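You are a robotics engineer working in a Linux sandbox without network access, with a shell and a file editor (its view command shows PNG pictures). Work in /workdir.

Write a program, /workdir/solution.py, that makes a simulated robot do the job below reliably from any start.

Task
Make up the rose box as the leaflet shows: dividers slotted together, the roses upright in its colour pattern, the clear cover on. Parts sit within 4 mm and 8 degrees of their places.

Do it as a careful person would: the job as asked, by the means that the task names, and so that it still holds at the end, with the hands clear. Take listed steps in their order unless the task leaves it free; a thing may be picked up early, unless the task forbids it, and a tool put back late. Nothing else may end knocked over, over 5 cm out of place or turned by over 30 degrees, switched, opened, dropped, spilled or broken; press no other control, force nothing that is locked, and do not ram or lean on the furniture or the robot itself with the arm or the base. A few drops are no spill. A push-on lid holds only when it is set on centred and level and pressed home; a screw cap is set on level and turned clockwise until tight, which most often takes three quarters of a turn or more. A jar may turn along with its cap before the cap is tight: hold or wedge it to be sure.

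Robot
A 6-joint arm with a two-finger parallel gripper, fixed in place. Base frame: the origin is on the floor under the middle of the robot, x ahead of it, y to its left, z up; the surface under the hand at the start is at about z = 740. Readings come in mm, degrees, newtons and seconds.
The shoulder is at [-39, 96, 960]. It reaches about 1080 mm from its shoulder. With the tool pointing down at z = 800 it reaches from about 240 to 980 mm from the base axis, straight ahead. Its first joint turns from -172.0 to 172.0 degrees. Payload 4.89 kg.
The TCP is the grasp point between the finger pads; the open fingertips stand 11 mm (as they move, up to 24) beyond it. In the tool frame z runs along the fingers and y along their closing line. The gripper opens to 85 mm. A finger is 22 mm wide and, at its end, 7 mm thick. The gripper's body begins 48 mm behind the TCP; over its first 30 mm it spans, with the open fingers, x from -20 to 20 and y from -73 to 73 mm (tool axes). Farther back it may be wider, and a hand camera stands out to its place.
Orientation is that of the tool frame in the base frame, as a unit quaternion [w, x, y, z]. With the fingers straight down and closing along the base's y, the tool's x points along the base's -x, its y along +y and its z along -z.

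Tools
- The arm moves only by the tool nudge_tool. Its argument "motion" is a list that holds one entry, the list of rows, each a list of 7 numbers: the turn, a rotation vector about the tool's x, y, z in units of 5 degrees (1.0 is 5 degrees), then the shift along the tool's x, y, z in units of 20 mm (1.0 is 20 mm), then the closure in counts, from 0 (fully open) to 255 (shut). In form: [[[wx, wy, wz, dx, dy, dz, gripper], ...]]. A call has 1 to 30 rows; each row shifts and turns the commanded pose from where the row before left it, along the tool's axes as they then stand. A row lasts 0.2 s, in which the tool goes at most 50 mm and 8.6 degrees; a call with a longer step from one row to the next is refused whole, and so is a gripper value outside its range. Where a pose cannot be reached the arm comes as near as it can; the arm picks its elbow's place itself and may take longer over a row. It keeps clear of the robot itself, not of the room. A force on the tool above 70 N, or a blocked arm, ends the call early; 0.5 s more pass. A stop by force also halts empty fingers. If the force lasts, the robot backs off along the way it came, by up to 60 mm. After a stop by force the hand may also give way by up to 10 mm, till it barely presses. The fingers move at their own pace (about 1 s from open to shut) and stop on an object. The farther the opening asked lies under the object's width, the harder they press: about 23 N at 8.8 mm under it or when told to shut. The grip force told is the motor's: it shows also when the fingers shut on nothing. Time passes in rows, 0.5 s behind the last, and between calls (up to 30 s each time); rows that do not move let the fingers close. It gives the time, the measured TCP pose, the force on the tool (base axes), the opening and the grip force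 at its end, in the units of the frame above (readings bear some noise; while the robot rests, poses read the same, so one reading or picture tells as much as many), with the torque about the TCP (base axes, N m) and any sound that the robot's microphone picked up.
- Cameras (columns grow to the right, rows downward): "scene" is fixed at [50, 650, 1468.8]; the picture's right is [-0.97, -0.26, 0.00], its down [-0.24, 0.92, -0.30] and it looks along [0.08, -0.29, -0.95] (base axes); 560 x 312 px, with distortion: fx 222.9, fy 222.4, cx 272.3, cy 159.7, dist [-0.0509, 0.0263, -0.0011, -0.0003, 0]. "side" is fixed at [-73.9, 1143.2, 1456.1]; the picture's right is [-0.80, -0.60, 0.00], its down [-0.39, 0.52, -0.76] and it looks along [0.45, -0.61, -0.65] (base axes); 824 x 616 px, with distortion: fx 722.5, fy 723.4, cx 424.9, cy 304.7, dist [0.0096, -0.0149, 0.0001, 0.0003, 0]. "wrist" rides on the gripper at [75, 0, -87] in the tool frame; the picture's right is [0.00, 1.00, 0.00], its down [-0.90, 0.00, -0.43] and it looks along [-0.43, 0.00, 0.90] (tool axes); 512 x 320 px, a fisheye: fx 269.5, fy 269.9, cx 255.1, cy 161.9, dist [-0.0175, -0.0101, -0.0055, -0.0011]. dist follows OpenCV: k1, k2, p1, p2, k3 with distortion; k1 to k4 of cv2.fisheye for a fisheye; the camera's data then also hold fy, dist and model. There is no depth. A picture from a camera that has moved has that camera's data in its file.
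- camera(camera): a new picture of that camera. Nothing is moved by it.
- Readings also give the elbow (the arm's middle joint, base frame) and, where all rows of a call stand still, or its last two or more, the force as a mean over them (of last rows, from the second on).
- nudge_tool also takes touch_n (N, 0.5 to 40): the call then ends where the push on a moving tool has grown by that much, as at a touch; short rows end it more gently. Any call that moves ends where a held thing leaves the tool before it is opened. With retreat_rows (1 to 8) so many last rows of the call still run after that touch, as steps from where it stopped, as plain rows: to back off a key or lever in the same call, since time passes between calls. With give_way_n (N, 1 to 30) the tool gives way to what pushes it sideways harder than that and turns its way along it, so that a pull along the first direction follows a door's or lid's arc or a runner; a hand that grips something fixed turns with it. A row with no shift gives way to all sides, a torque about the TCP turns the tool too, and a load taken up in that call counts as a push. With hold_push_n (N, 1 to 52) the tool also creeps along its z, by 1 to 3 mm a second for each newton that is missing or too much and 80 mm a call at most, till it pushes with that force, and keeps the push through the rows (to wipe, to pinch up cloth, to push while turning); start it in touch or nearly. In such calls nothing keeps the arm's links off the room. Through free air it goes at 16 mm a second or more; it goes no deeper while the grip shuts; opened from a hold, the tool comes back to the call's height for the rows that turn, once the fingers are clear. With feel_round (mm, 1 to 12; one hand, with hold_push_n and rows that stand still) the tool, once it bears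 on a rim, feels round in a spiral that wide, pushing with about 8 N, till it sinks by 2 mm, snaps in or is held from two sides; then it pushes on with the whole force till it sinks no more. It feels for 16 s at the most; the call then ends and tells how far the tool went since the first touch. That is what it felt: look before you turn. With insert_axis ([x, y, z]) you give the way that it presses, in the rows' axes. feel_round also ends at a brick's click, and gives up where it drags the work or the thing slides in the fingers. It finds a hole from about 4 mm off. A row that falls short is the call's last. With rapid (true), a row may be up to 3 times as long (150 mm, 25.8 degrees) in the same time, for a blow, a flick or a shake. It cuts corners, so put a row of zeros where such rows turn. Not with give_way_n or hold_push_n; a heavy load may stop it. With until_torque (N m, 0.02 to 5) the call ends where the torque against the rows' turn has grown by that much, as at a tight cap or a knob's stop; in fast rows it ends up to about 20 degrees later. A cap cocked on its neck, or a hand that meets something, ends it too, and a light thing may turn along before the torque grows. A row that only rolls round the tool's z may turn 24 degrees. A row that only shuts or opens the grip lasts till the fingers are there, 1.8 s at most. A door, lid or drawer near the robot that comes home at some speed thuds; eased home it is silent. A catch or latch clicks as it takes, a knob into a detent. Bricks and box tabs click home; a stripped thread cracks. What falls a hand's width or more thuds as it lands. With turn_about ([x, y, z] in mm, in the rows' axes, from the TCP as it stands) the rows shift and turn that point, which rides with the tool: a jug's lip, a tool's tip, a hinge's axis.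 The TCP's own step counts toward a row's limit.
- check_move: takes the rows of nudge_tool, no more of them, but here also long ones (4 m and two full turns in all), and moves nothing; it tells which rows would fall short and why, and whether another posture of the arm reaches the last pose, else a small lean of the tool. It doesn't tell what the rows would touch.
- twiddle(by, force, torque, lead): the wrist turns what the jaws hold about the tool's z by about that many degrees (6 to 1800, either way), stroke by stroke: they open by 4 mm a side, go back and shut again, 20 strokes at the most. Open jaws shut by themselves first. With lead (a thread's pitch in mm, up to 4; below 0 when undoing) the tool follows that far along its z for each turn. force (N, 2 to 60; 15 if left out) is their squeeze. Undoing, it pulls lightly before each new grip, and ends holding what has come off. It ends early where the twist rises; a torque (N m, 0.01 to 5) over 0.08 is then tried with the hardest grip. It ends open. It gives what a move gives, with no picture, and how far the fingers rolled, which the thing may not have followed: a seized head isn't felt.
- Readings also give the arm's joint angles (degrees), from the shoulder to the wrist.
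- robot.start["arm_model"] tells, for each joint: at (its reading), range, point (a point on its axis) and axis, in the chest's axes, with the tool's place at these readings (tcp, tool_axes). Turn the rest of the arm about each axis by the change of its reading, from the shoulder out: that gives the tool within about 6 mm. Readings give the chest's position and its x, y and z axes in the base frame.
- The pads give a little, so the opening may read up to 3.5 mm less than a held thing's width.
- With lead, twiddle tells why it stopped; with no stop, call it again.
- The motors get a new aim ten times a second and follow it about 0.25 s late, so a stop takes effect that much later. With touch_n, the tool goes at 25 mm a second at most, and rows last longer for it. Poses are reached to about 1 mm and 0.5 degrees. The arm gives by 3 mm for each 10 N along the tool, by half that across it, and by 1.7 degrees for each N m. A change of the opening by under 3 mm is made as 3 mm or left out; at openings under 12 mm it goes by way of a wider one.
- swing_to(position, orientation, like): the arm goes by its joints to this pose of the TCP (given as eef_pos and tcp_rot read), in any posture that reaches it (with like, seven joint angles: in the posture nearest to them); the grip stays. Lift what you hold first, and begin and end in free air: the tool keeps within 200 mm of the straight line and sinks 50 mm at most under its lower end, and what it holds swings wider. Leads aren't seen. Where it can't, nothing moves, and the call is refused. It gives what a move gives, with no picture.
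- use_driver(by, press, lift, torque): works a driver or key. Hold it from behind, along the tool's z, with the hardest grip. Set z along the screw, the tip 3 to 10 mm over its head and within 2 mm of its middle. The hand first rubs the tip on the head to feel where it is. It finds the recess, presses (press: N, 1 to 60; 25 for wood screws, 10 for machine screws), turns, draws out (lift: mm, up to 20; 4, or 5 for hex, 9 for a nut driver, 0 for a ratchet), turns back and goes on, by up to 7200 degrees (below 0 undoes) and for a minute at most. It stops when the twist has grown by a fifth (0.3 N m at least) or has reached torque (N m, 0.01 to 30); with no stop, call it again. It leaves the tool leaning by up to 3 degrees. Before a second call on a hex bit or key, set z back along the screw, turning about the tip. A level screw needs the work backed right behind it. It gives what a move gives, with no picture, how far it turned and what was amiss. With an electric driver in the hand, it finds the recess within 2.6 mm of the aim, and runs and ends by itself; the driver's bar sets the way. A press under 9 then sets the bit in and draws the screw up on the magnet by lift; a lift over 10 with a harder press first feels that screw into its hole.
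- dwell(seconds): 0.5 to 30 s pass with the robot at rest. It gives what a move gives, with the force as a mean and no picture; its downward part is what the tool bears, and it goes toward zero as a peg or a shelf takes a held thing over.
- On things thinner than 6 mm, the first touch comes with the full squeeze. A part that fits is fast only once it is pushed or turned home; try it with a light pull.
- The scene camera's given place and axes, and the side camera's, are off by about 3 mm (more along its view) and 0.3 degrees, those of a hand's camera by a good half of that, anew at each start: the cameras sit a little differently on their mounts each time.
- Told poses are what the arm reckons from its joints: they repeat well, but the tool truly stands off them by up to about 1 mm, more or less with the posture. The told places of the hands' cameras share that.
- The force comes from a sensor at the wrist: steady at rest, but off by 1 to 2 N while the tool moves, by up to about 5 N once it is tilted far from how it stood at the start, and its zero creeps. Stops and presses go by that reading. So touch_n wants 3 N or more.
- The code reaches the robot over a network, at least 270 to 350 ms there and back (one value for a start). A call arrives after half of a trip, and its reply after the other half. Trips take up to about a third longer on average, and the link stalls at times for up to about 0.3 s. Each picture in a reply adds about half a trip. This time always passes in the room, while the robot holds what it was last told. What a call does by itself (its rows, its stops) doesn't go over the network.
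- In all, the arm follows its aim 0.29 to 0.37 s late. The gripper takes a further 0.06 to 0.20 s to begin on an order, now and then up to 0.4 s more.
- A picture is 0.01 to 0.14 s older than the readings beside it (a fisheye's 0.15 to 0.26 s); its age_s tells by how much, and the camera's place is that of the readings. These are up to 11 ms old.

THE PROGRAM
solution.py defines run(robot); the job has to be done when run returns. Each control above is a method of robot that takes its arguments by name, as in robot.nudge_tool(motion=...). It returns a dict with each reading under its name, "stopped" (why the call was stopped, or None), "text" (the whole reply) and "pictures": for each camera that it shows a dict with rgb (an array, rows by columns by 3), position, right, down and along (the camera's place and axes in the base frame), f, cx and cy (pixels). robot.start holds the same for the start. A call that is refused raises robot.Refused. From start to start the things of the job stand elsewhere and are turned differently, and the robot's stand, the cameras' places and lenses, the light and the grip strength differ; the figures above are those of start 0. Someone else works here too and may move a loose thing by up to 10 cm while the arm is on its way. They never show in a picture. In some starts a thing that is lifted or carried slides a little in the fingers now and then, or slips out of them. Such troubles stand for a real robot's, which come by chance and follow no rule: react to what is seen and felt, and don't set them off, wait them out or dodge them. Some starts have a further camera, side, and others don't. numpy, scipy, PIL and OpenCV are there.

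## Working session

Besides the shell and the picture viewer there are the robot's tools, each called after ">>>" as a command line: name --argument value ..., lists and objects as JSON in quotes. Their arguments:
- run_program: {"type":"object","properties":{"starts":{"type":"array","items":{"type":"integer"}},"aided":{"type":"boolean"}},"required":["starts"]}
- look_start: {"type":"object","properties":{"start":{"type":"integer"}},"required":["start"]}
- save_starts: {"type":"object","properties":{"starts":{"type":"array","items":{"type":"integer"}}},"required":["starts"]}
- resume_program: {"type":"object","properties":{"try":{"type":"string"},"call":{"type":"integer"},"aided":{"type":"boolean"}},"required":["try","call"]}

Start 0 reads:
t: 0.0
eef_pos: [323.0, 466.4, 997.2]
tcp_rot: [0.0, 0.0, 1.0, 0.0]
contact_force: [0.0, 0.0, 0.0]
moment: [0.0, 0.0, 0.0]
gripper_width: 85.2
finger_force: 0.0
joint angles: [46.1, 7.2, 0.0, 104.1, 111.2, 90.0, 46.1]
elbow: [91.9, 43.0, 1381.9]
chest position: [0.3, -0.1, 960.2]
chest axes: [[1.0, 0.0, 0.0], [0.0, 1.0, 0.0], [0.0, 0.0, 1.0]]
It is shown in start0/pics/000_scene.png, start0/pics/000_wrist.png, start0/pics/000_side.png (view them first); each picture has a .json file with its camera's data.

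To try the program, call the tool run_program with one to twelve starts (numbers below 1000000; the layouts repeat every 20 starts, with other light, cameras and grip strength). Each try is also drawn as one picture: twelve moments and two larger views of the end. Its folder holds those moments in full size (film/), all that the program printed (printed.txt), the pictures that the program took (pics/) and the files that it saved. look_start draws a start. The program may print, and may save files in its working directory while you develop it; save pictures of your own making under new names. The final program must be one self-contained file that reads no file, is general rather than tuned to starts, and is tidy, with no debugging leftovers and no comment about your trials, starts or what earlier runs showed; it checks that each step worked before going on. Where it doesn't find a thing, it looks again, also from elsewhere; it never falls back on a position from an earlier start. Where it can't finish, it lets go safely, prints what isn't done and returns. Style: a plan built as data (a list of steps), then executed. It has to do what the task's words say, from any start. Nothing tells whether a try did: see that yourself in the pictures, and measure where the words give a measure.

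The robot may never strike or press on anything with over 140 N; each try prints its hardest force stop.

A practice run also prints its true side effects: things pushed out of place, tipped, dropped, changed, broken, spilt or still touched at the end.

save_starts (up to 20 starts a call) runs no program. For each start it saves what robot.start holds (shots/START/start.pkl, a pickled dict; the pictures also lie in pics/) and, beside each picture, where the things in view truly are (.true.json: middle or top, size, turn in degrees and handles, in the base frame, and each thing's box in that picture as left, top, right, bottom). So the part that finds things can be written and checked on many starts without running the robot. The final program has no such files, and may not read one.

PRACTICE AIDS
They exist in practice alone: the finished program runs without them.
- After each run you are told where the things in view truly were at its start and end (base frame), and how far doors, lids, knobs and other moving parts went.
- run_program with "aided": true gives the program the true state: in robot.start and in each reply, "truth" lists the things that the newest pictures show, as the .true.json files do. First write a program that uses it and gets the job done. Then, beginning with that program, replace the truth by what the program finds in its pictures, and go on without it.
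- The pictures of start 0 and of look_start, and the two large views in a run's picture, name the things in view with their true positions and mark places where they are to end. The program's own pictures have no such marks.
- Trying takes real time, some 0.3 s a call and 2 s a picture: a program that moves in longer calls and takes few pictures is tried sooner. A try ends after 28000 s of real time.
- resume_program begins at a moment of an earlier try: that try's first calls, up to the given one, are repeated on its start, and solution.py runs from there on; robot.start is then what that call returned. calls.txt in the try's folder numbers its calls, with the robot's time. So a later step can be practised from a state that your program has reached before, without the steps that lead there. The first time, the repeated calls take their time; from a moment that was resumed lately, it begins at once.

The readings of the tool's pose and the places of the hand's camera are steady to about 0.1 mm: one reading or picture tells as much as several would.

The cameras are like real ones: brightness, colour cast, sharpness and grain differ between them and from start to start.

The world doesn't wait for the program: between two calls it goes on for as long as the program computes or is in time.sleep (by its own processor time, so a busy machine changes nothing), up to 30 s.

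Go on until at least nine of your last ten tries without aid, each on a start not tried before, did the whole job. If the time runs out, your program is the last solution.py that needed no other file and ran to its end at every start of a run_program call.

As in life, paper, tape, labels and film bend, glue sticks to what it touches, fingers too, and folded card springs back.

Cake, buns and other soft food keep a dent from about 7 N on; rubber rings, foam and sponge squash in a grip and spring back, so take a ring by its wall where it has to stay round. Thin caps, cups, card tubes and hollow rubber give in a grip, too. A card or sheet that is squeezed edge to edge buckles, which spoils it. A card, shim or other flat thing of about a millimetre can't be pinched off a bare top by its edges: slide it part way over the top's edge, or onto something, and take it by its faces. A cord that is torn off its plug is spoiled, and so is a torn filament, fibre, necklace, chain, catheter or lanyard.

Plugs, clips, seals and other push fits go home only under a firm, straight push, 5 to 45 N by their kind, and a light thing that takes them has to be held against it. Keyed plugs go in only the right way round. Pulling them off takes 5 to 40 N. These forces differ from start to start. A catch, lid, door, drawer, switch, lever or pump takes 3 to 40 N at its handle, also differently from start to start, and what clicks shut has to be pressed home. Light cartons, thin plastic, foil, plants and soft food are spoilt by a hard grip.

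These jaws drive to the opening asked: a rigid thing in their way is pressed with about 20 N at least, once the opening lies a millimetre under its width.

```bash
cd /workdir; ls -laR . | head -50; cat start0/pics/*.json; nproc; free -g; python3 -V
```

```text
.:
total 16
drwxr-xr-x  4 agent agent 4096 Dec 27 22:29 .
drwxr-xr-x 22 root  root  4096 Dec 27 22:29 ..
drwxr-xr-x  2 agent agent 4096 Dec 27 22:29 pics
drwxr-xr-x  3 agent agent 4096 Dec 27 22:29 start0

./pics:
total 8
drwxr-xr-x 2 agent agent 4096 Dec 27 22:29 .
drwxr-xr-x 4 agent agent 4096 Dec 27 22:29 ..

./start0:
total 12
drwxr-xr-x 3 agent agent 4096 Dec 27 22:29 .
drwxr-xr-x 4 agent agent 4096 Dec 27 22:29 ..
drwxr-xr-x 2 agent agent 4096 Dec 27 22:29 pics

./start0/pics:
total 1312
drwxr-xr-x 2 agent agent   4096 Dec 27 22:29 .
drwxr-xr-x 3 agent agent   4096 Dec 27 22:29 ..
-rw-r--r-- 1 agent agent    275 Jan  1  1970 000_scene.json
-rw-r--r-- 1 agent agent 260290 Jan  1  1970 000_scene.png
-rw-r--r-- 1 agent agent    276 Jan  1  1970 000_side.json
-rw-r--r-- 1 agent agent 793497 Jan  1  1970 000_side.png
-rw-r--r-- 1 agent agent    268 Jan  1  1970 000_wrist.json
-rw-r--r-- 1 agent agent 263105 Jan  1  1970 000_wrist.png
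{"position": [50.0, 650.0, 1468.8], "right": [-0.9668, -0.2555, 0.0], "down": [-0.2435, 0.9214, -0.3028], "along": [0.0774, -0.2927, -0.9531], "f": 222.9, "cx": 272.3, "cy": 159.7, "fy": 222.4, "dist": [-0.0509, 0.0263, -0.0011, -0.0003, 0], "model": "radial", "age_s": 0.03}{"position": [-73.9, 1143.2, 1456.1], "right": [-0.8034, -0.5955, 0.0], "down": [-0.3851, 0.5195, -0.7627], "along": [0.4542, -0.6127, -0.6467], "f": 722.5, "cx": 424.9, "cy": 304.7, "fy": 723.4, "dist": [0.0096, -0.0149, 0.0001, 0.0003, 0], "model": "radial", "age_s": 0.042}{"position": [247.8, 466.9, 1084.9], "right": [-0.0016, 1.0, -0.0], "down": [0.903, 0.0014, 0.4297], "along": [0.4297, 0.0006, -0.903], "f": 269.5, "cx": 255.1, "cy": 161.9, "fy": 269.9, "dist": [-0.0175, -0.0101, -0.0055, -0.0011], "model": "fisheye", "age_s": 0.247}2
               total        used        free      shared  buff/cache   available
Mem:               3           0           3           0           0           3
Swap:              0           0           0
Python 3.13.15
```

View /workdir/start0/pics/000_scene.png

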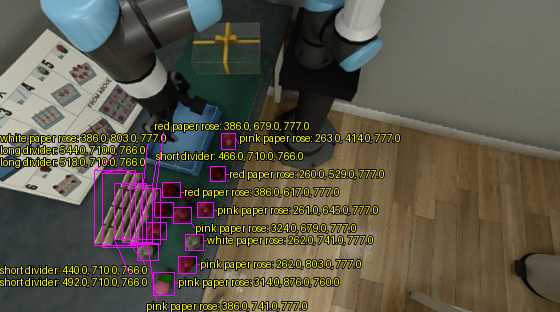

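View /workdir/start0/pics/000_wrist.png

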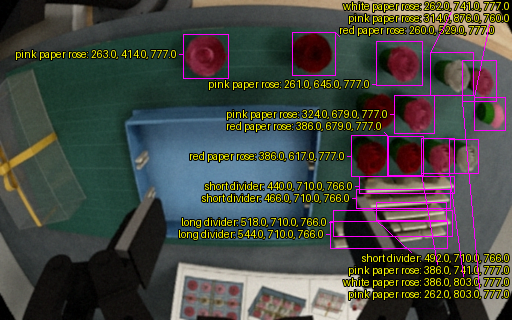

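View /workdir/start0/pics/000_side.png

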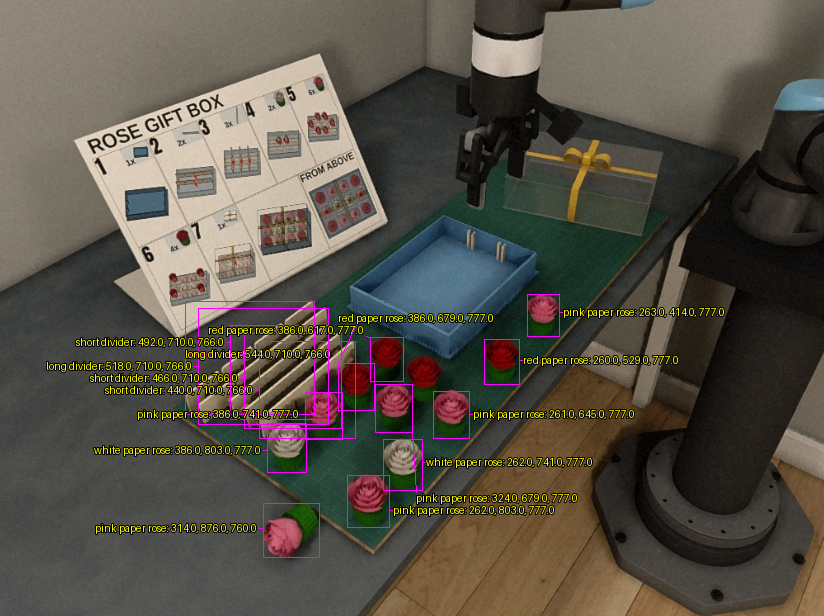

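>>> save_starts --starts '[0,1,2,3,4,5,6,7,8,9,10,11,12,13,14,15,16,17,18,19]'

```text
shots/0: start.pkl, pics/000_scene.true.json, pics/000_wrist.true.json, pics/000_side.true.json
shots/1: start.pkl, pics/000_scene.true.json, pics/000_wrist.true.json, pics/000_side.true.json
shots/2: start.pkl, pics/000_scene.true.json, pics/000_wrist.true.json, pics/000_side.true.json
shots/3: start.pkl, pics/000_scene.true.json, pics/000_wrist.true.json, pics/000_side.true.json
shots/4: start.pkl, pics/000_scene.true.json, pics/000_wrist.true.json, pics/000_side.true.json
shots/5: start.pkl, pics/000_scene.true.json, pics/000_wrist.true.json, pics/000_side.true.json
shots/6: start.pkl, pics/000_scene.true.json, pics/000_wrist.true.json, pics/000_side.true.json
shots/7: start.pkl, pics/000_scene.true.json, pics/000_wrist.true.json, pics/000_side.true.json
shots/8: start.pkl, pics/000_scene.true.json, pics/000_wrist.true.json, pics/000_side.true.json
shots/9: start.pkl, pics/000_scene.true.json, pics/000_wrist.true.json, pics/000_side.true.json
shots/10: start.pkl, pics/000_scene.true.json, pics/000_wrist.true.json, pics/000_side.true.json
shots/11: start.pkl, pics/000_scene.true.json, pics/000_wrist.true.json, pics/000_side.true.json
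shots/12: start.pkl, pics/000_scene.true.json, pics/000_wrist.true.json, pics/000_side.true.json
shots/13: start.pkl, pics/000_scene.true.json, pics/000_wrist.true.json, pics/000_side.true.json
shots/14: start.pkl, pics/000_scene.true.json, pics/000_wrist.true.json, pics/000_side.true.json
shots/15: start.pkl, pics/000_scene.true.json, pics/000_wrist.true.json, pics/000_side.true.json
shots/16: start.pkl, pics/000_scene.true.json, pics/000_wrist.true.json, pics/000_side.true.json
shots/17: start.pkl, pics/000_scene.true.json, pics/000_wrist.true.json, pics/000_side.true.json
shots/18: start.pkl, pics/000_scene.true.json, pics/000_wrist.true.json, pics/000_side.true.json
shots/19: start.pkl, pics/000_scene.true.json, pics/000_wrist.true.json, pics/000_side.true.json
```

```bash
cd /workdir; ls -R shots/0; python3 -c "
import json,pickle
for c in ['side','scene','wrist']:
    d=json.load(open(f'shots/0/pics/000_{c}.true.json'))
    print(c,type(d))
    if isinstance(d,dict):
        for k,v in d.items(): 
            if isinstance(v,list):
                print(k)
                for x in v: print('  ',x)
            else: print(k,v)
    else:
        for x in d: print(x)
s=pickle.load(open('shots/0/start.pkl','rb'))
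for k,v in s.items():
    if k!='pictures': print(k,v)
for k,v in s['pictures'].items(): print(k,{a:(b if a!='rgb' else b.shape) for a,b in v.items()})
"; pip list 2>/dev/null
```

```text
shots/0:
pics
start.pkl

shots/0/pics:
000_scene.json
000_scene.png
000_scene.true.json
000_side.json
000_side.png
000_side.true.json
000_wrist.json
000_wrist.png
000_wrist.true.json
side <class 'dict'>
time_s 0.0
things
   {'name': 'long divider', 'centre': [518.0, 710.0, 766.0], 'size': [231.0, 3.0, 34.0], 'yaw': -90.0, 'tilt': 0, 'foot_top_z': [749.0, 783.0], 'box': [198, 308, 328, 424]}
   {'name': 'long divider', 'centre': [544.0, 710.0, 766.0], 'size': [231.0, 3.0, 34.0], 'yaw': -90.0, 'tilt': 0, 'foot_top_z': [749.0, 783.0], 'box': [185, 301, 314, 414]}
   {'name': 'short divider', 'centre': [440.0, 710.0, 766.0], 'size': [173.0, 3.0, 34.0], 'yaw': -90.0, 'tilt': 0, 'foot_top_z': [749.0, 783.0], 'box': [259, 341, 355, 438]}
   {'name': 'short divider', 'centre': [466.0, 710.0, 766.0], 'size': [173.0, 3.0, 34.0], 'yaw': -90.0, 'tilt': 0, 'foot_top_z': [749.0, 783.0], 'box': [244, 333, 341, 428]}
   {'name': 'short divider', 'centre': [492.0, 710.0, 766.0], 'size': [173.0, 3.0, 34.0], 'yaw': -90.0, 'tilt': 0, 'foot_top_z': [749.0, 783.0], 'box': [230, 325, 328, 419]}
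   {'name': 'red paper rose', 'centre': [260.0, 529.0, 777.0], 'size': [43.0, 43.0, 56.0], 'yaw': -12.0, 'tilt': 0, 'foot_top_z': [749.0, 805.0], 'box': [484, 339, 519, 384]}
   {'name': 'pink paper rose', 'centre': [386.0, 741.0, 777.0], 'size': [43.0, 43.0, 56.0], 'yaw': -90.0, 'tilt': 0, 'foot_top_z': [749.0, 805.0], 'box': [305, 392, 342, 439]}
   {'name': 'pink paper rose', 'centre': [314.0, 876.0, 760.0], 'size': [43.0, 43.0, 56.0], 'yaw': 29.0, 'tilt': 81, 'foot_top_z': [729.0, 790.0], 'box': [263, 503, 319, 557]}
   {'name': 'red paper rose', 'centre': [386.0, 617.0, 777.0], 'size': [43.0, 43.0, 56.0], 'yaw': -90.0, 'tilt': 0, 'foot_top_z': [749.0, 805.0], 'box': [370, 337, 403, 381]}
   {'name': 'pink paper rose', 'centre': [324.0, 679.0, 777.0], 'size': [43.0, 43.0, 56.0], 'yaw': -90.0, 'tilt': 0, 'foot_top_z': [749.0, 805.0], 'box': [375, 384, 412, 432]}
   {'name': 'white paper rose', 'centre': [262.0, 741.0, 777.0], 'size': [43.0, 43.0, 56.0], 'yaw': -90.0, 'tilt': 0, 'foot_top_z': [749.0, 805.0], 'box': [383, 439, 422, 490]}
   {'name': 'white paper rose', 'centre': [386.0, 803.0, 777.0], 'size': [43.0, 43.0, 56.0], 'yaw': -90.0, 'tilt': 0, 'foot_top_z': [749.0, 805.0], 'box': [267, 423, 306, 472]}
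   {'name': 'pink paper rose', 'centre': [261.0, 645.0, 777.0], 'size': [43.0, 43.0, 56.0], 'yaw': 107.0, 'tilt': 0, 'foot_top_z': [749.0, 805.0], 'box': [433, 391, 469, 438]}
   {'name': 'red paper rose', 'centre': [386.0, 679.0, 777.0], 'size': [43.0, 43.0, 56.0], 'yaw': -90.0, 'tilt': 0, 'foot_top_z': [749.0, 805.0], 'box': [338, 363, 374, 410]}
   {'name': 'pink paper rose', 'centre': [263.0, 414.0, 777.0], 'size': [43.0, 43.0, 56.0], 'yaw': -28.0, 'tilt': 0, 'foot_top_z': [749.0, 805.0], 'box': [527, 294, 559, 336]}
   {'name': 'pink paper rose', 'centre': [262.0, 803.0, 777.0], 'size': [43.0, 43.0, 56.0], 'yaw': -90.0, 'tilt': 0, 'foot_top_z': [749.0, 805.0], 'box': [347, 475, 389, 527]}
scene <class 'dict'>
time_s 0.0
things
   {'name': 'long divider', 'centre': [518.0, 710.0, 766.0], 'size': [231.0, 3.0, 34.0], 'yaw': -90.0, 'tilt': 0, 'foot_top_z': [749.0, 783.0], 'box': [102, 173, 142, 247]}
   {'name': 'long divider', 'centre': [544.0, 710.0, 766.0], 'size': [231.0, 3.0, 34.0], 'yaw': -90.0, 'tilt': 0, 'foot_top_z': [749.0, 783.0], 'box': [94, 170, 135, 245]}
   {'name': 'short divider', 'centre': [440.0, 710.0, 766.0], 'size': [173.0, 3.0, 34.0], 'yaw': -90.0, 'tilt': 0, 'foot_top_z': [749.0, 783.0], 'box': [130, 188, 160, 244]}
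   {'name': 'short divider', 'centre': [466.0, 710.0, 766.0], 'size': [173.0, 3.0, 34.0], 'yaw': -90.0, 'tilt': 0, 'foot_top_z': [749.0, 783.0], 'box': [122, 185, 152, 242]}
   {'name': 'short divider', 'centre': [492.0, 710.0, 766.0], 'size': [173.0, 3.0, 34.0], 'yaw': -90.0, 'tilt': 0, 'foot_top_z': [749.0, 783.0], 'box': [114, 183, 146, 239]}
   {'name': 'red paper rose', 'centre': [260.0, 529.0, 777.0], 'size': [43.0, 43.0, 56.0], 'yaw': -12.0, 'tilt': 0, 'foot_top_z': [749.0, 805.0], 'box': [210, 166, 225, 181]}
   {'name': 'pink paper rose', 'centre': [386.0, 741.0, 777.0], 'size': [43.0, 43.0, 56.0], 'yaw': -90.0, 'tilt': 0, 'foot_top_z': [749.0, 805.0], 'box': [146, 222, 166, 239]}
   {'name': 'pink paper rose', 'centre': [314.0, 876.0, 760.0], 'size': [43.0, 43.0, 56.0], 'yaw': 29.0, 'tilt': 81, 'foot_top_z': [729.0, 790.0], 'box': [153, 272, 174, 295]}
   {'name': 'red paper rose', 'centre': [386.0, 617.0, 777.0], 'size': [43.0, 43.0, 56.0], 'yaw': -90.0, 'tilt': 0, 'foot_top_z': [749.0, 805.0], 'box': [162, 182, 180, 197]}
   {'name': 'pink paper rose', 'centre': [324.0, 679.0, 777.0], 'size': [43.0, 43.0, 56.0], 'yaw': -90.0, 'tilt': 0, 'foot_top_z': [749.0, 805.0], 'box': [173, 207, 191, 223]}
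   {'name': 'white paper rose', 'centre': [262.0, 741.0, 777.0], 'size': [43.0, 43.0, 56.0], 'yaw': -90.0, 'tilt': 0, 'foot_top_z': [749.0, 805.0], 'box': [185, 234, 203, 250]}
   {'name': 'white paper rose', 'centre': [386.0, 803.0, 777.0], 'size': [43.0, 43.0, 56.0], 'yaw': -90.0, 'tilt': 0, 'foot_top_z': [749.0, 805.0], 'box': [137, 243, 158, 260]}
   {'name': 'pink paper rose', 'centre': [261.0, 645.0, 777.0], 'size': [43.0, 43.0, 56.0], 'yaw': 107.0, 'tilt': 0, 'foot_top_z': [749.0, 805.0], 'box': [197, 202, 213, 217]}
   {'name': 'red paper rose', 'centre': [386.0, 679.0, 777.0], 'size': [43.0, 43.0, 56.0], 'yaw': -90.0, 'tilt': 0, 'foot_top_z': [749.0, 805.0], 'box': [154, 202, 173, 217]}
   {'name': 'pink paper rose', 'centre': [263.0, 414.0, 777.0], 'size': [43.0, 43.0, 56.0], 'yaw': -28.0, 'tilt': 0, 'foot_top_z': [749.0, 805.0], 'box': [221, 133, 235, 149]}
   {'name': 'pink paper rose', 'centre': [262.0, 803.0, 777.0], 'size': [43.0, 43.0, 56.0], 'yaw': -90.0, 'tilt': 0, 'foot_top_z': [749.0, 805.0], 'box': [178, 256, 196, 273]}
wrist <class 'dict'>
time_s 0.0
things
   {'name': 'long divider', 'centre': [518.0, 710.0, 766.0], 'size': [231.0, 3.0, 34.0], 'yaw': -90.0, 'tilt': 0, 'foot_top_z': [749.0, 783.0], 'box': [333, 210, 452, 236]}
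   {'name': 'long divider', 'centre': [544.0, 710.0, 766.0], 'size': [231.0, 3.0, 34.0], 'yaw': -90.0, 'tilt': 0, 'foot_top_z': [749.0, 783.0], 'box': [330, 221, 447, 248]}
   {'name': 'short divider', 'centre': [440.0, 710.0, 766.0], 'size': [173.0, 3.0, 34.0], 'yaw': -90.0, 'tilt': 0, 'foot_top_z': [749.0, 783.0], 'box': [359, 176, 454, 193]}
   {'name': 'short divider', 'centre': [466.0, 710.0, 766.0], 'size': [173.0, 3.0, 34.0], 'yaw': -90.0, 'tilt': 0, 'foot_top_z': [749.0, 783.0], 'box': [356, 189, 450, 208]}
   {'name': 'short divider', 'centre': [492.0, 710.0, 766.0], 'size': [173.0, 3.0, 34.0], 'yaw': -90.0, 'tilt': 0, 'foot_top_z': [749.0, 783.0], 'box': [376, 202, 446, 220]}
   {'name': 'red paper rose', 'centre': [260.0, 529.0, 777.0], 'size': [43.0, 43.0, 56.0], 'yaw': -12.0, 'tilt': 0, 'foot_top_z': [749.0, 805.0], 'box': [292, 32, 335, 75]}
   {'name': 'pink paper rose', 'centre': [386.0, 741.0, 777.0], 'size': [43.0, 43.0, 56.0], 'yaw': -90.0, 'tilt': 0, 'foot_top_z': [749.0, 805.0], 'box': [421, 138, 454, 173]}
   {'name': 'pink paper rose', 'centre': [314.0, 876.0, 760.0], 'size': [43.0, 43.0, 56.0], 'yaw': 29.0, 'tilt': 81, 'foot_top_z': [729.0, 790.0], 'box': [474, 97, 505, 130]}
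   {'name': 'red paper rose', 'centre': [386.0, 617.0, 777.0], 'size': [43.0, 43.0, 56.0], 'yaw': -90.0, 'tilt': 0, 'foot_top_z': [749.0, 805.0], 'box': [351, 135, 387, 176]}
   {'name': 'pink paper rose', 'centre': [324.0, 679.0, 777.0], 'size': [43.0, 43.0, 56.0], 'yaw': -90.0, 'tilt': 0, 'foot_top_z': [749.0, 805.0], 'box': [394, 95, 434, 133]}
   {'name': 'white paper rose', 'centre': [262.0, 741.0, 777.0], 'size': [43.0, 43.0, 56.0], 'yaw': -90.0, 'tilt': 0, 'foot_top_z': [749.0, 805.0], 'box': [430, 52, 473, 95]}
   {'name': 'white paper rose', 'centre': [386.0, 803.0, 777.0], 'size': [43.0, 43.0, 56.0], 'yaw': -90.0, 'tilt': 0, 'foot_top_z': [749.0, 805.0], 'box': [449, 139, 478, 173]}
   {'name': 'pink paper rose', 'centre': [261.0, 645.0, 777.0], 'size': [43.0, 43.0, 56.0], 'yaw': 107.0, 'tilt': 0, 'foot_top_z': [749.0, 805.0], 'box': [376, 41, 422, 85]}
   {'name': 'red paper rose', 'centre': [386.0, 679.0, 777.0], 'size': [43.0, 43.0, 56.0], 'yaw': -90.0, 'tilt': 0, 'foot_top_z': [749.0, 805.0], 'box': [388, 136, 423, 175]}
   {'name': 'pink paper rose', 'centre': [263.0, 414.0, 777.0], 'size': [43.0, 43.0, 56.0], 'yaw': -28.0, 'tilt': 0, 'foot_top_z': [749.0, 805.0], 'box': [183, 34, 228, 78]}
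   {'name': 'pink paper rose', 'centre': [262.0, 803.0, 777.0], 'size': [43.0, 43.0, 56.0], 'yaw': -90.0, 'tilt': 0, 'foot_top_z': [749.0, 805.0], 'box': [462, 60, 496, 101]}
stopped None
text t: 0.0
eef_pos: [323.0, 466.4, 997.2]
tcp_rot: [0.0, 0.0, 1.0, 0.0]
contact_force: [0.0, 0.0, 0.0]
moment: [0.0, 0.0, 0.0]
gripper_width: 85.2
finger_force: 0.0
joint angles: [46.1, 7.2, 0.0, 104.1, 111.2, 90.0, 46.1]
elbow: [91.9, 43.0, 1381.9]
chest position: [0.3, -0.1, 960.2]
chest axes: [[1.0, 0.0, 0.0], [0.0, 1.0, 0.0], [0.0, 0.0, 1.0]]
t 0.0
eef_pos [323.0, 466.4, 997.2]
tcp_rot [0.0, 0.0, 1.0, 0.0]
contact_force [0.0, 0.0, 0.0]
moment [0.0, 0.0, 0.0]
gripper_width 85.2
finger_force 0.0
joint angles [46.1, 7.2, 0.0, 104.1, 111.2, 90.0, 46.1]
elbow [91.9, 43.0, 1381.9]
chest position [0.3, -0.1, 960.2]
chest axes [[1.0, 0.0, 0.0], [0.0, 1.0, 0.0], [0.0, 0.0, 1.0]]
arm_model {'at': [46.11, 7.18, 0.0, 104.09, 111.25, 90.01, 46.1], 'range': [[-170.0, 170.0], [-95.0, 112.0], [0.0, 0.0], [2.0, 164.0], [-66.0, 273.0], [-170.0, 170.0], [-175.0, 175.0]], 'point': [[60.0, 0.0, 0.0], [-39.5, 95.7, 0.0], [-39.5, 95.7, 0.0], [91.8, 43.1, 421.7], [345.0, 306.4, 279.5], [253.5, 394.4, 279.5], [322.8, 466.5, 179.5]], 'axis': [[0.0, 0.0, 1.0], [-0.7207, 0.6933, 0.0], [0.0, 0.0, 0.0], [-0.7207, 0.6933, 0.0], [0.7207, -0.6933, 0.0], [-0.6933, -0.7207, 0.0003], [0.0, -0.0004, -1.0]], 'slides': [False, False, False, False, False, False, False], 'tcp': [322.8, 466.4, 37.4], 'tool_axes': [[-1.0, -0.0002, 0.0], [-0.0002, 1.0, -0.0004], [0.0, -0.0004, -1.0]]}
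scene {'position': array([  50. ,  650. , 1468.8]), 'right': array([-0.9668, -0.2555,  0.    ]), 'down': array([-0.2435,  0.9214, -0.3028]), 'along': array([ 0.0774, -0.2927, -0.9531]), 'f': 222.9, 'cx': 272.3, 'cy': 159.7, 'fy': 222.4, 'dist': array([-0.0509,  0.0263, -0.0011, -0.0003,  0.    ]), 'model': 'radial', 'age_s': 0.03, 'rgb': (312, 560, 3)}
wrist {'position': array([ 247.8,  466.9, 1084.9]), 'right': array([-0.0016,  1.    , -0.    ]), 'down': array([0.903 , 0.0014, 0.4297]), 'along': array([ 4.297e-01,  6.000e-04, -9.030e-01]), 'f': 269.5, 'cx': 255.1, 'cy': 161.9, 'fy': 269.9, 'dist': array([-0.0175, -0.0101, -0.0055, -0.0011]), 'model': 'fisheye', 'age_s': 0.247, 'rgb': (320, 512, 3)}
side {'position': array([ -73.9, 1143.2, 1456.1]), 'right': array([-0.8034, -0.5955,  0.    ]), 'down': array([-0.3851,  0.5195, -0.7627]), 'along': array([ 0.4542, -0.6127, -0.6467]), 'f': 722.5, 'cx': 424.9, 'cy': 304.7, 'fy': 723.4, 'dist': array([ 0.0096, -0.0149,  0.0001,  0.0003,  0.    ]), 'model': 'radial', 'age_s': 0.042, 'rgb': (616, 824, 3)}
```

```bash
cd /workdir; mkdir -p v; python3 -c "
from PIL import Image
import pickle
ims=[Image.open(f'shots/{i}/pics/000_side.png') for i in range(20)]
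print([im.size for im in ims])
for g in range(4):
    W=Image.new('RGB',(3*660,2*494))
    for k in range(5):
        W.paste(ims[g*5+k].resize((660,494)),((k%3)*660,(k//3)*494))
    W.save(f'v/side{g}.png')
for i in range(20):
    s=pickle.load(open(f'shots/{i}/start.pkl','rb'))
    print(i,s['eef_pos'],s['tcp_rot'],s['chest position'],s['joint angles'],[(k,v['rgb'].shape,v['f'],v['position']) for k,v in s['pictures'].items()])
"
```

```text
[(824, 616), (824, 616), (824, 616), (824, 616), (824, 616), (824, 616), (824, 616), (824, 616), (824, 616), (824, 616), (824, 616), (824, 616), (824, 616), (824, 616), (824, 616), (824, 616), (824, 616), (824, 616), (824, 616), (824, 616)]
0 [323.0, 466.4, 997.2] [0.0, 0.0, 1.0, 0.0] [0.3, -0.1, 960.2] [46.1, 7.2, 0.0, 104.1, 111.2, 90.0, 46.1] [('scene', (312, 560, 3), 222.9, array([  50. ,  650. , 1468.8])), ('wrist', (320, 512, 3), 269.5, array([ 247.8,  466.9, 1084.9])), ('side', (616, 824, 3), 722.5, array([ -73.9, 1143.2, 1456.1]))]
1 [323.2, 329.1, 997.9] [0.0, 0.001, 1.0, 0.0] [-0.1, 0.1, 960.2] [32.8, -9.0, 0.0, 119.9, 110.9, 90.0, 32.9] [('scene', (312, 560, 3), 235.7, array([ 400. ,  500. , 1469.3])), ('wrist', (320, 512, 3), 269.5, array([ 248.6,  329.2, 1085.5])), ('side', (616, 824, 3), 657.2, array([ 730.3,  839.5, 1591.6]))]
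2 [425.1, 222.1, 1036.5] [0.0, 0.0, 1.0, 0.0] [-0.0, 0.1, 960.0] [13.0, -9.9, 0.0, 114.7, 104.8, 90.0, 13.1] [('scene', (312, 560, 3), 199.6, array([ 400. ,  650. , 1469.8])), ('wrist', (320, 512, 3), 269.5, array([ 349.9,  221.9, 1124.3])), ('side', (616, 824, 3), 742.8, array([  95. , 1191.9, 1408.9]))]
3 [275.3, 396.9, 1032.6] [0.0, 0.0, 1.0, 0.0] [-0.1, -0.1, 960.0] [44.2, -6.2, 0.0, 112.2, 106.0, 90.0, 44.2] [('scene', (312, 560, 3), 221.6, array([ 220. ,  650. , 1469.3])), ('wrist', (320, 512, 3), 269.5, array([ 200. ,  396.7, 1120.2])), ('side', (616, 824, 3), 835.9, array([  36.8, 1318.8, 1833.8]))]
4 [439.7, 176.7, 1075.2] [0.0, 0.0, 1.0, 0.0] [-0.1, -0.0, 960.0] [6.3, -12.3, 0.0, 110.8, 98.5, 90.0, 6.3] [('scene', (312, 560, 3), 176.0, array([ 400. ,  650. , 1309.3])), ('wrist', (320, 512, 3), 269.5, array([ 364.9,  176.5, 1162.9])), ('side', (616, 824, 3), 648.6, array([ -15.5,  910.6, 1647.8]))]
5 [433.2, -360.2, 1098.6] [0.0, -0.001, 1.0, 0.0] [0.1, -0.1, 960.1] [-59.0, 1.5, 0.0, 94.9, 96.5, 90.0, -59.0] [('scene', (312, 560, 3), 182.2, array([ 400. ,  650. , 1468.8])), ('wrist', (320, 512, 3), 269.5, array([ 358.2, -359.9, 1186.1])), ('side', (616, 824, 3), 597.4, array([  568.9, -1081.4,  1663.3]))]
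6 [539.1, 152.5, 1073.9] [0.0, 0.0, 1.0, 0.001] [-0.0, 0.2, 960.0] [2.1, -0.2, 0.0, 100.3, 100.1, 89.9, 2.1] [('scene', (312, 560, 3), 176.0, array([ 403. , -499.7, 1466.2])), ('wrist', (320, 512, 3), 269.5, array([ 464.2,  151.9, 1161.4])), ('side', (616, 824, 3), 671.3, array([ 144.2, -928.3, 1695.9]))]
7 [242.5, 441.0, 1092.8] [0.0, 0.0, 1.0, 0.0] [-0.0, -0.0, 960.1] [51.2, -4.2, 0.0, 101.4, 97.2, 90.0, 51.2] [('scene', (312, 560, 3), 238.4, array([ 400. ,  650. , 1468.9])), ('wrist', (320, 512, 3), 269.5, array([ 167.8,  441.2, 1180.4])), ('side', (616, 824, 3), 823.7, array([-174.9,  851.8, 1614.5]))]
8 [9.2, 544.8, 1038.1] [0.0, 0.0, 1.0, 0.0] [-0.2, 0.0, 959.9] [81.1, 7.0, 0.0, 98.0, 105.0, 90.0, 81.1] [('scene', (312, 560, 3), 218.0, array([ 400. ,  650. , 1469.3])), ('wrist', (320, 512, 3), 269.5, array([ -65.6,  545. , 1125.6])), ('side', (616, 824, 3), 750.3, array([-134.4, 1073.9, 1405. ]))]
9 [572.9, 181.0, 1070.2] [0.0, 0.001, 1.0, 0.0] [0.1, -0.1, 960.1] [5.1, 5.6, 0.0, 94.8, 100.4, 90.0, 5.2] [('scene', (312, 560, 3), 176.0, array([ 400. ,  650. , 1309.3])), ('wrist', (320, 512, 3), 269.5, array([ 498.3,  180.6, 1157.7])), ('side', (616, 824, 3), 666.4, array([ 103.3, 1045.6, 1564.1]))]
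10 [523.0, 201.5, 998.4] [0.0, 0.0, 1.0, 0.0] [0.3, 0.2, 959.9] [8.1, 3.0, 0.0, 108.6, 111.6, 90.0, 8.1] [('scene', (312, 560, 3), 243.8, array([  50. ,  650. , 1309.4])), ('wrist', (320, 512, 3), 269.5, array([ 447.4,  201.2, 1086.3])), ('side', (616, 824, 3), 799.0, array([ -31.3,  422.4, 1449.8]))]
11 [55.3, 579.4, 1016.9] [0.0, 0.0, 1.0, 0.0] [0.1, 0.0, 959.8] [77.1, 12.2, 0.0, 95.1, 107.3, 90.0, 77.2] [('scene', (312, 560, 3), 176.0, array([ 220. ,  650. , 1469.9])), ('wrist', (320, 512, 3), 269.5, array([ -20.3,  579.4, 1104.6])), ('side', (616, 824, 3), 737.2, array([-208.9, 1088.8, 1392.7]))]
12 [36.5, 555.6, 1061.7] [-0.001, 0.0, 1.0, 0.0] [-0.0, -0.1, 959.9] [78.4, 7.5, 0.0, 93.9, 101.4, 89.9, 78.5] [('scene', (312, 560, 3), 176.0, array([ 400. ,  650. , 1309.3])), ('wrist', (320, 512, 3), 269.5, array([ -38.2,  555.8, 1149.6])), ('side', (616, 824, 3), 835.9, array([-193.4, 1293.8, 1800.1]))]
13 [534.1, 356.0, 1070.3] [0.001, 0.0, 1.0, 0.001] [0.0, -0.1, 960.0] [23.8, 12.3, 0.0, 87.0, 99.4, 90.0, 23.8] [('scene', (312, 560, 3), 215.5, array([ 220. ,  650. , 1469.3])), ('wrist', (320, 512, 3), 269.5, array([ 458.6,  355.8, 1157.7])), ('side', (616, 824, 3), 631.4, array([ 179.5,  942.2, 1719.4]))]
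14 [31.2, 455.1, 1077.2] [0.0, 0.0, 1.0, 0.0] [-0.0, -0.1, 960.1] [76.5, -6.9, 0.0, 106.1, 99.2, 90.0, 76.5] [('scene', (312, 560, 3), 176.0, array([ 220. ,  650. , 1309.3])), ('wrist', (320, 512, 3), 269.5, array([ -44.2,  455.5, 1164.7])), ('side', (616, 824, 3), 637.0, array([ 122.9,  919.2, 1688.4]))]
15 [-54.4, 557.9, 1067.9] [0.0, 0.0, 1.0, 0.0] [0.1, -0.1, 960.1] [88.0, 9.2, 0.0, 91.1, 100.3, 90.0, 88.0] [('scene', (312, 560, 3), 226.7, array([  50. ,  650. , 1469.3])), ('wrist', (320, 512, 3), 269.5, array([-129.4,  557.8, 1155.3])), ('side', (616, 824, 3), 532.8, array([1079. ,  417.3, 1781.8]))]
16 [409.4, 433.8, 1093.7] [0.0, 0.0, 1.0, 0.0] [-0.0, -0.1, 960.0] [37.3, 6.9, 0.0, 89.8, 96.8, 90.0, 37.3] [('scene', (312, 560, 3), 268.3, array([ 400. ,  650. , 1469.4])), ('wrist', (320, 512, 3), 269.5, array([ 334.1,  433.7, 1181.4])), ('side', (616, 824, 3), 714.1, array([ -99.1,  428.7, 1526.7]))]
17 [137.0, 609.0, 1056.7] [0.0, -0.001, 1.0, 0.0] [-0.1, -0.1, 960.0] [70.1, 15.5, 0.0, 84.9, 100.4, 90.0, 70.1] [('scene', (312, 560, 3), 234.4, array([ 400. ,  650. , 1469.3])), ('wrist', (320, 512, 3), 269.5, array([  62. ,  608.8, 1144. ])), ('side', (616, 824, 3), 675.2, array([ 122.5,  982.4, 1638.1]))]
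18 [426.8, 404.7, 1044.0] [0.0, 0.0, 1.0, 0.0] [0.1, -0.2, 960.1] [33.6, 6.7, 0.0, 97.5, 104.2, 90.0, 33.6] [('scene', (312, 560, 3), 225.5, array([ 220. ,  650. , 1469.8])), ('wrist', (320, 512, 3), 269.5, array([ 352.1,  404.6, 1131.4])), ('side', (616, 824, 3), 812.1, array([   3.1, 1103.7, 1396.2]))]
19 [504.2, 162.8, 1073.9] [0.0, 0.0, 1.0, 0.0] [0.0, 0.1, 960.1] [3.7, -4.4, 0.0, 104.3, 100.0, 90.0, 3.7] [('scene', (312, 560, 3), 187.2, array([ 220. ,  650. , 1469.3])), ('wrist', (320, 512, 3), 269.5, array([ 428.7,  162.6, 1161.7])), ('side', (616, 824, 3), 693.0, array([ 882.5, -697.9, 1547.2]))]
```

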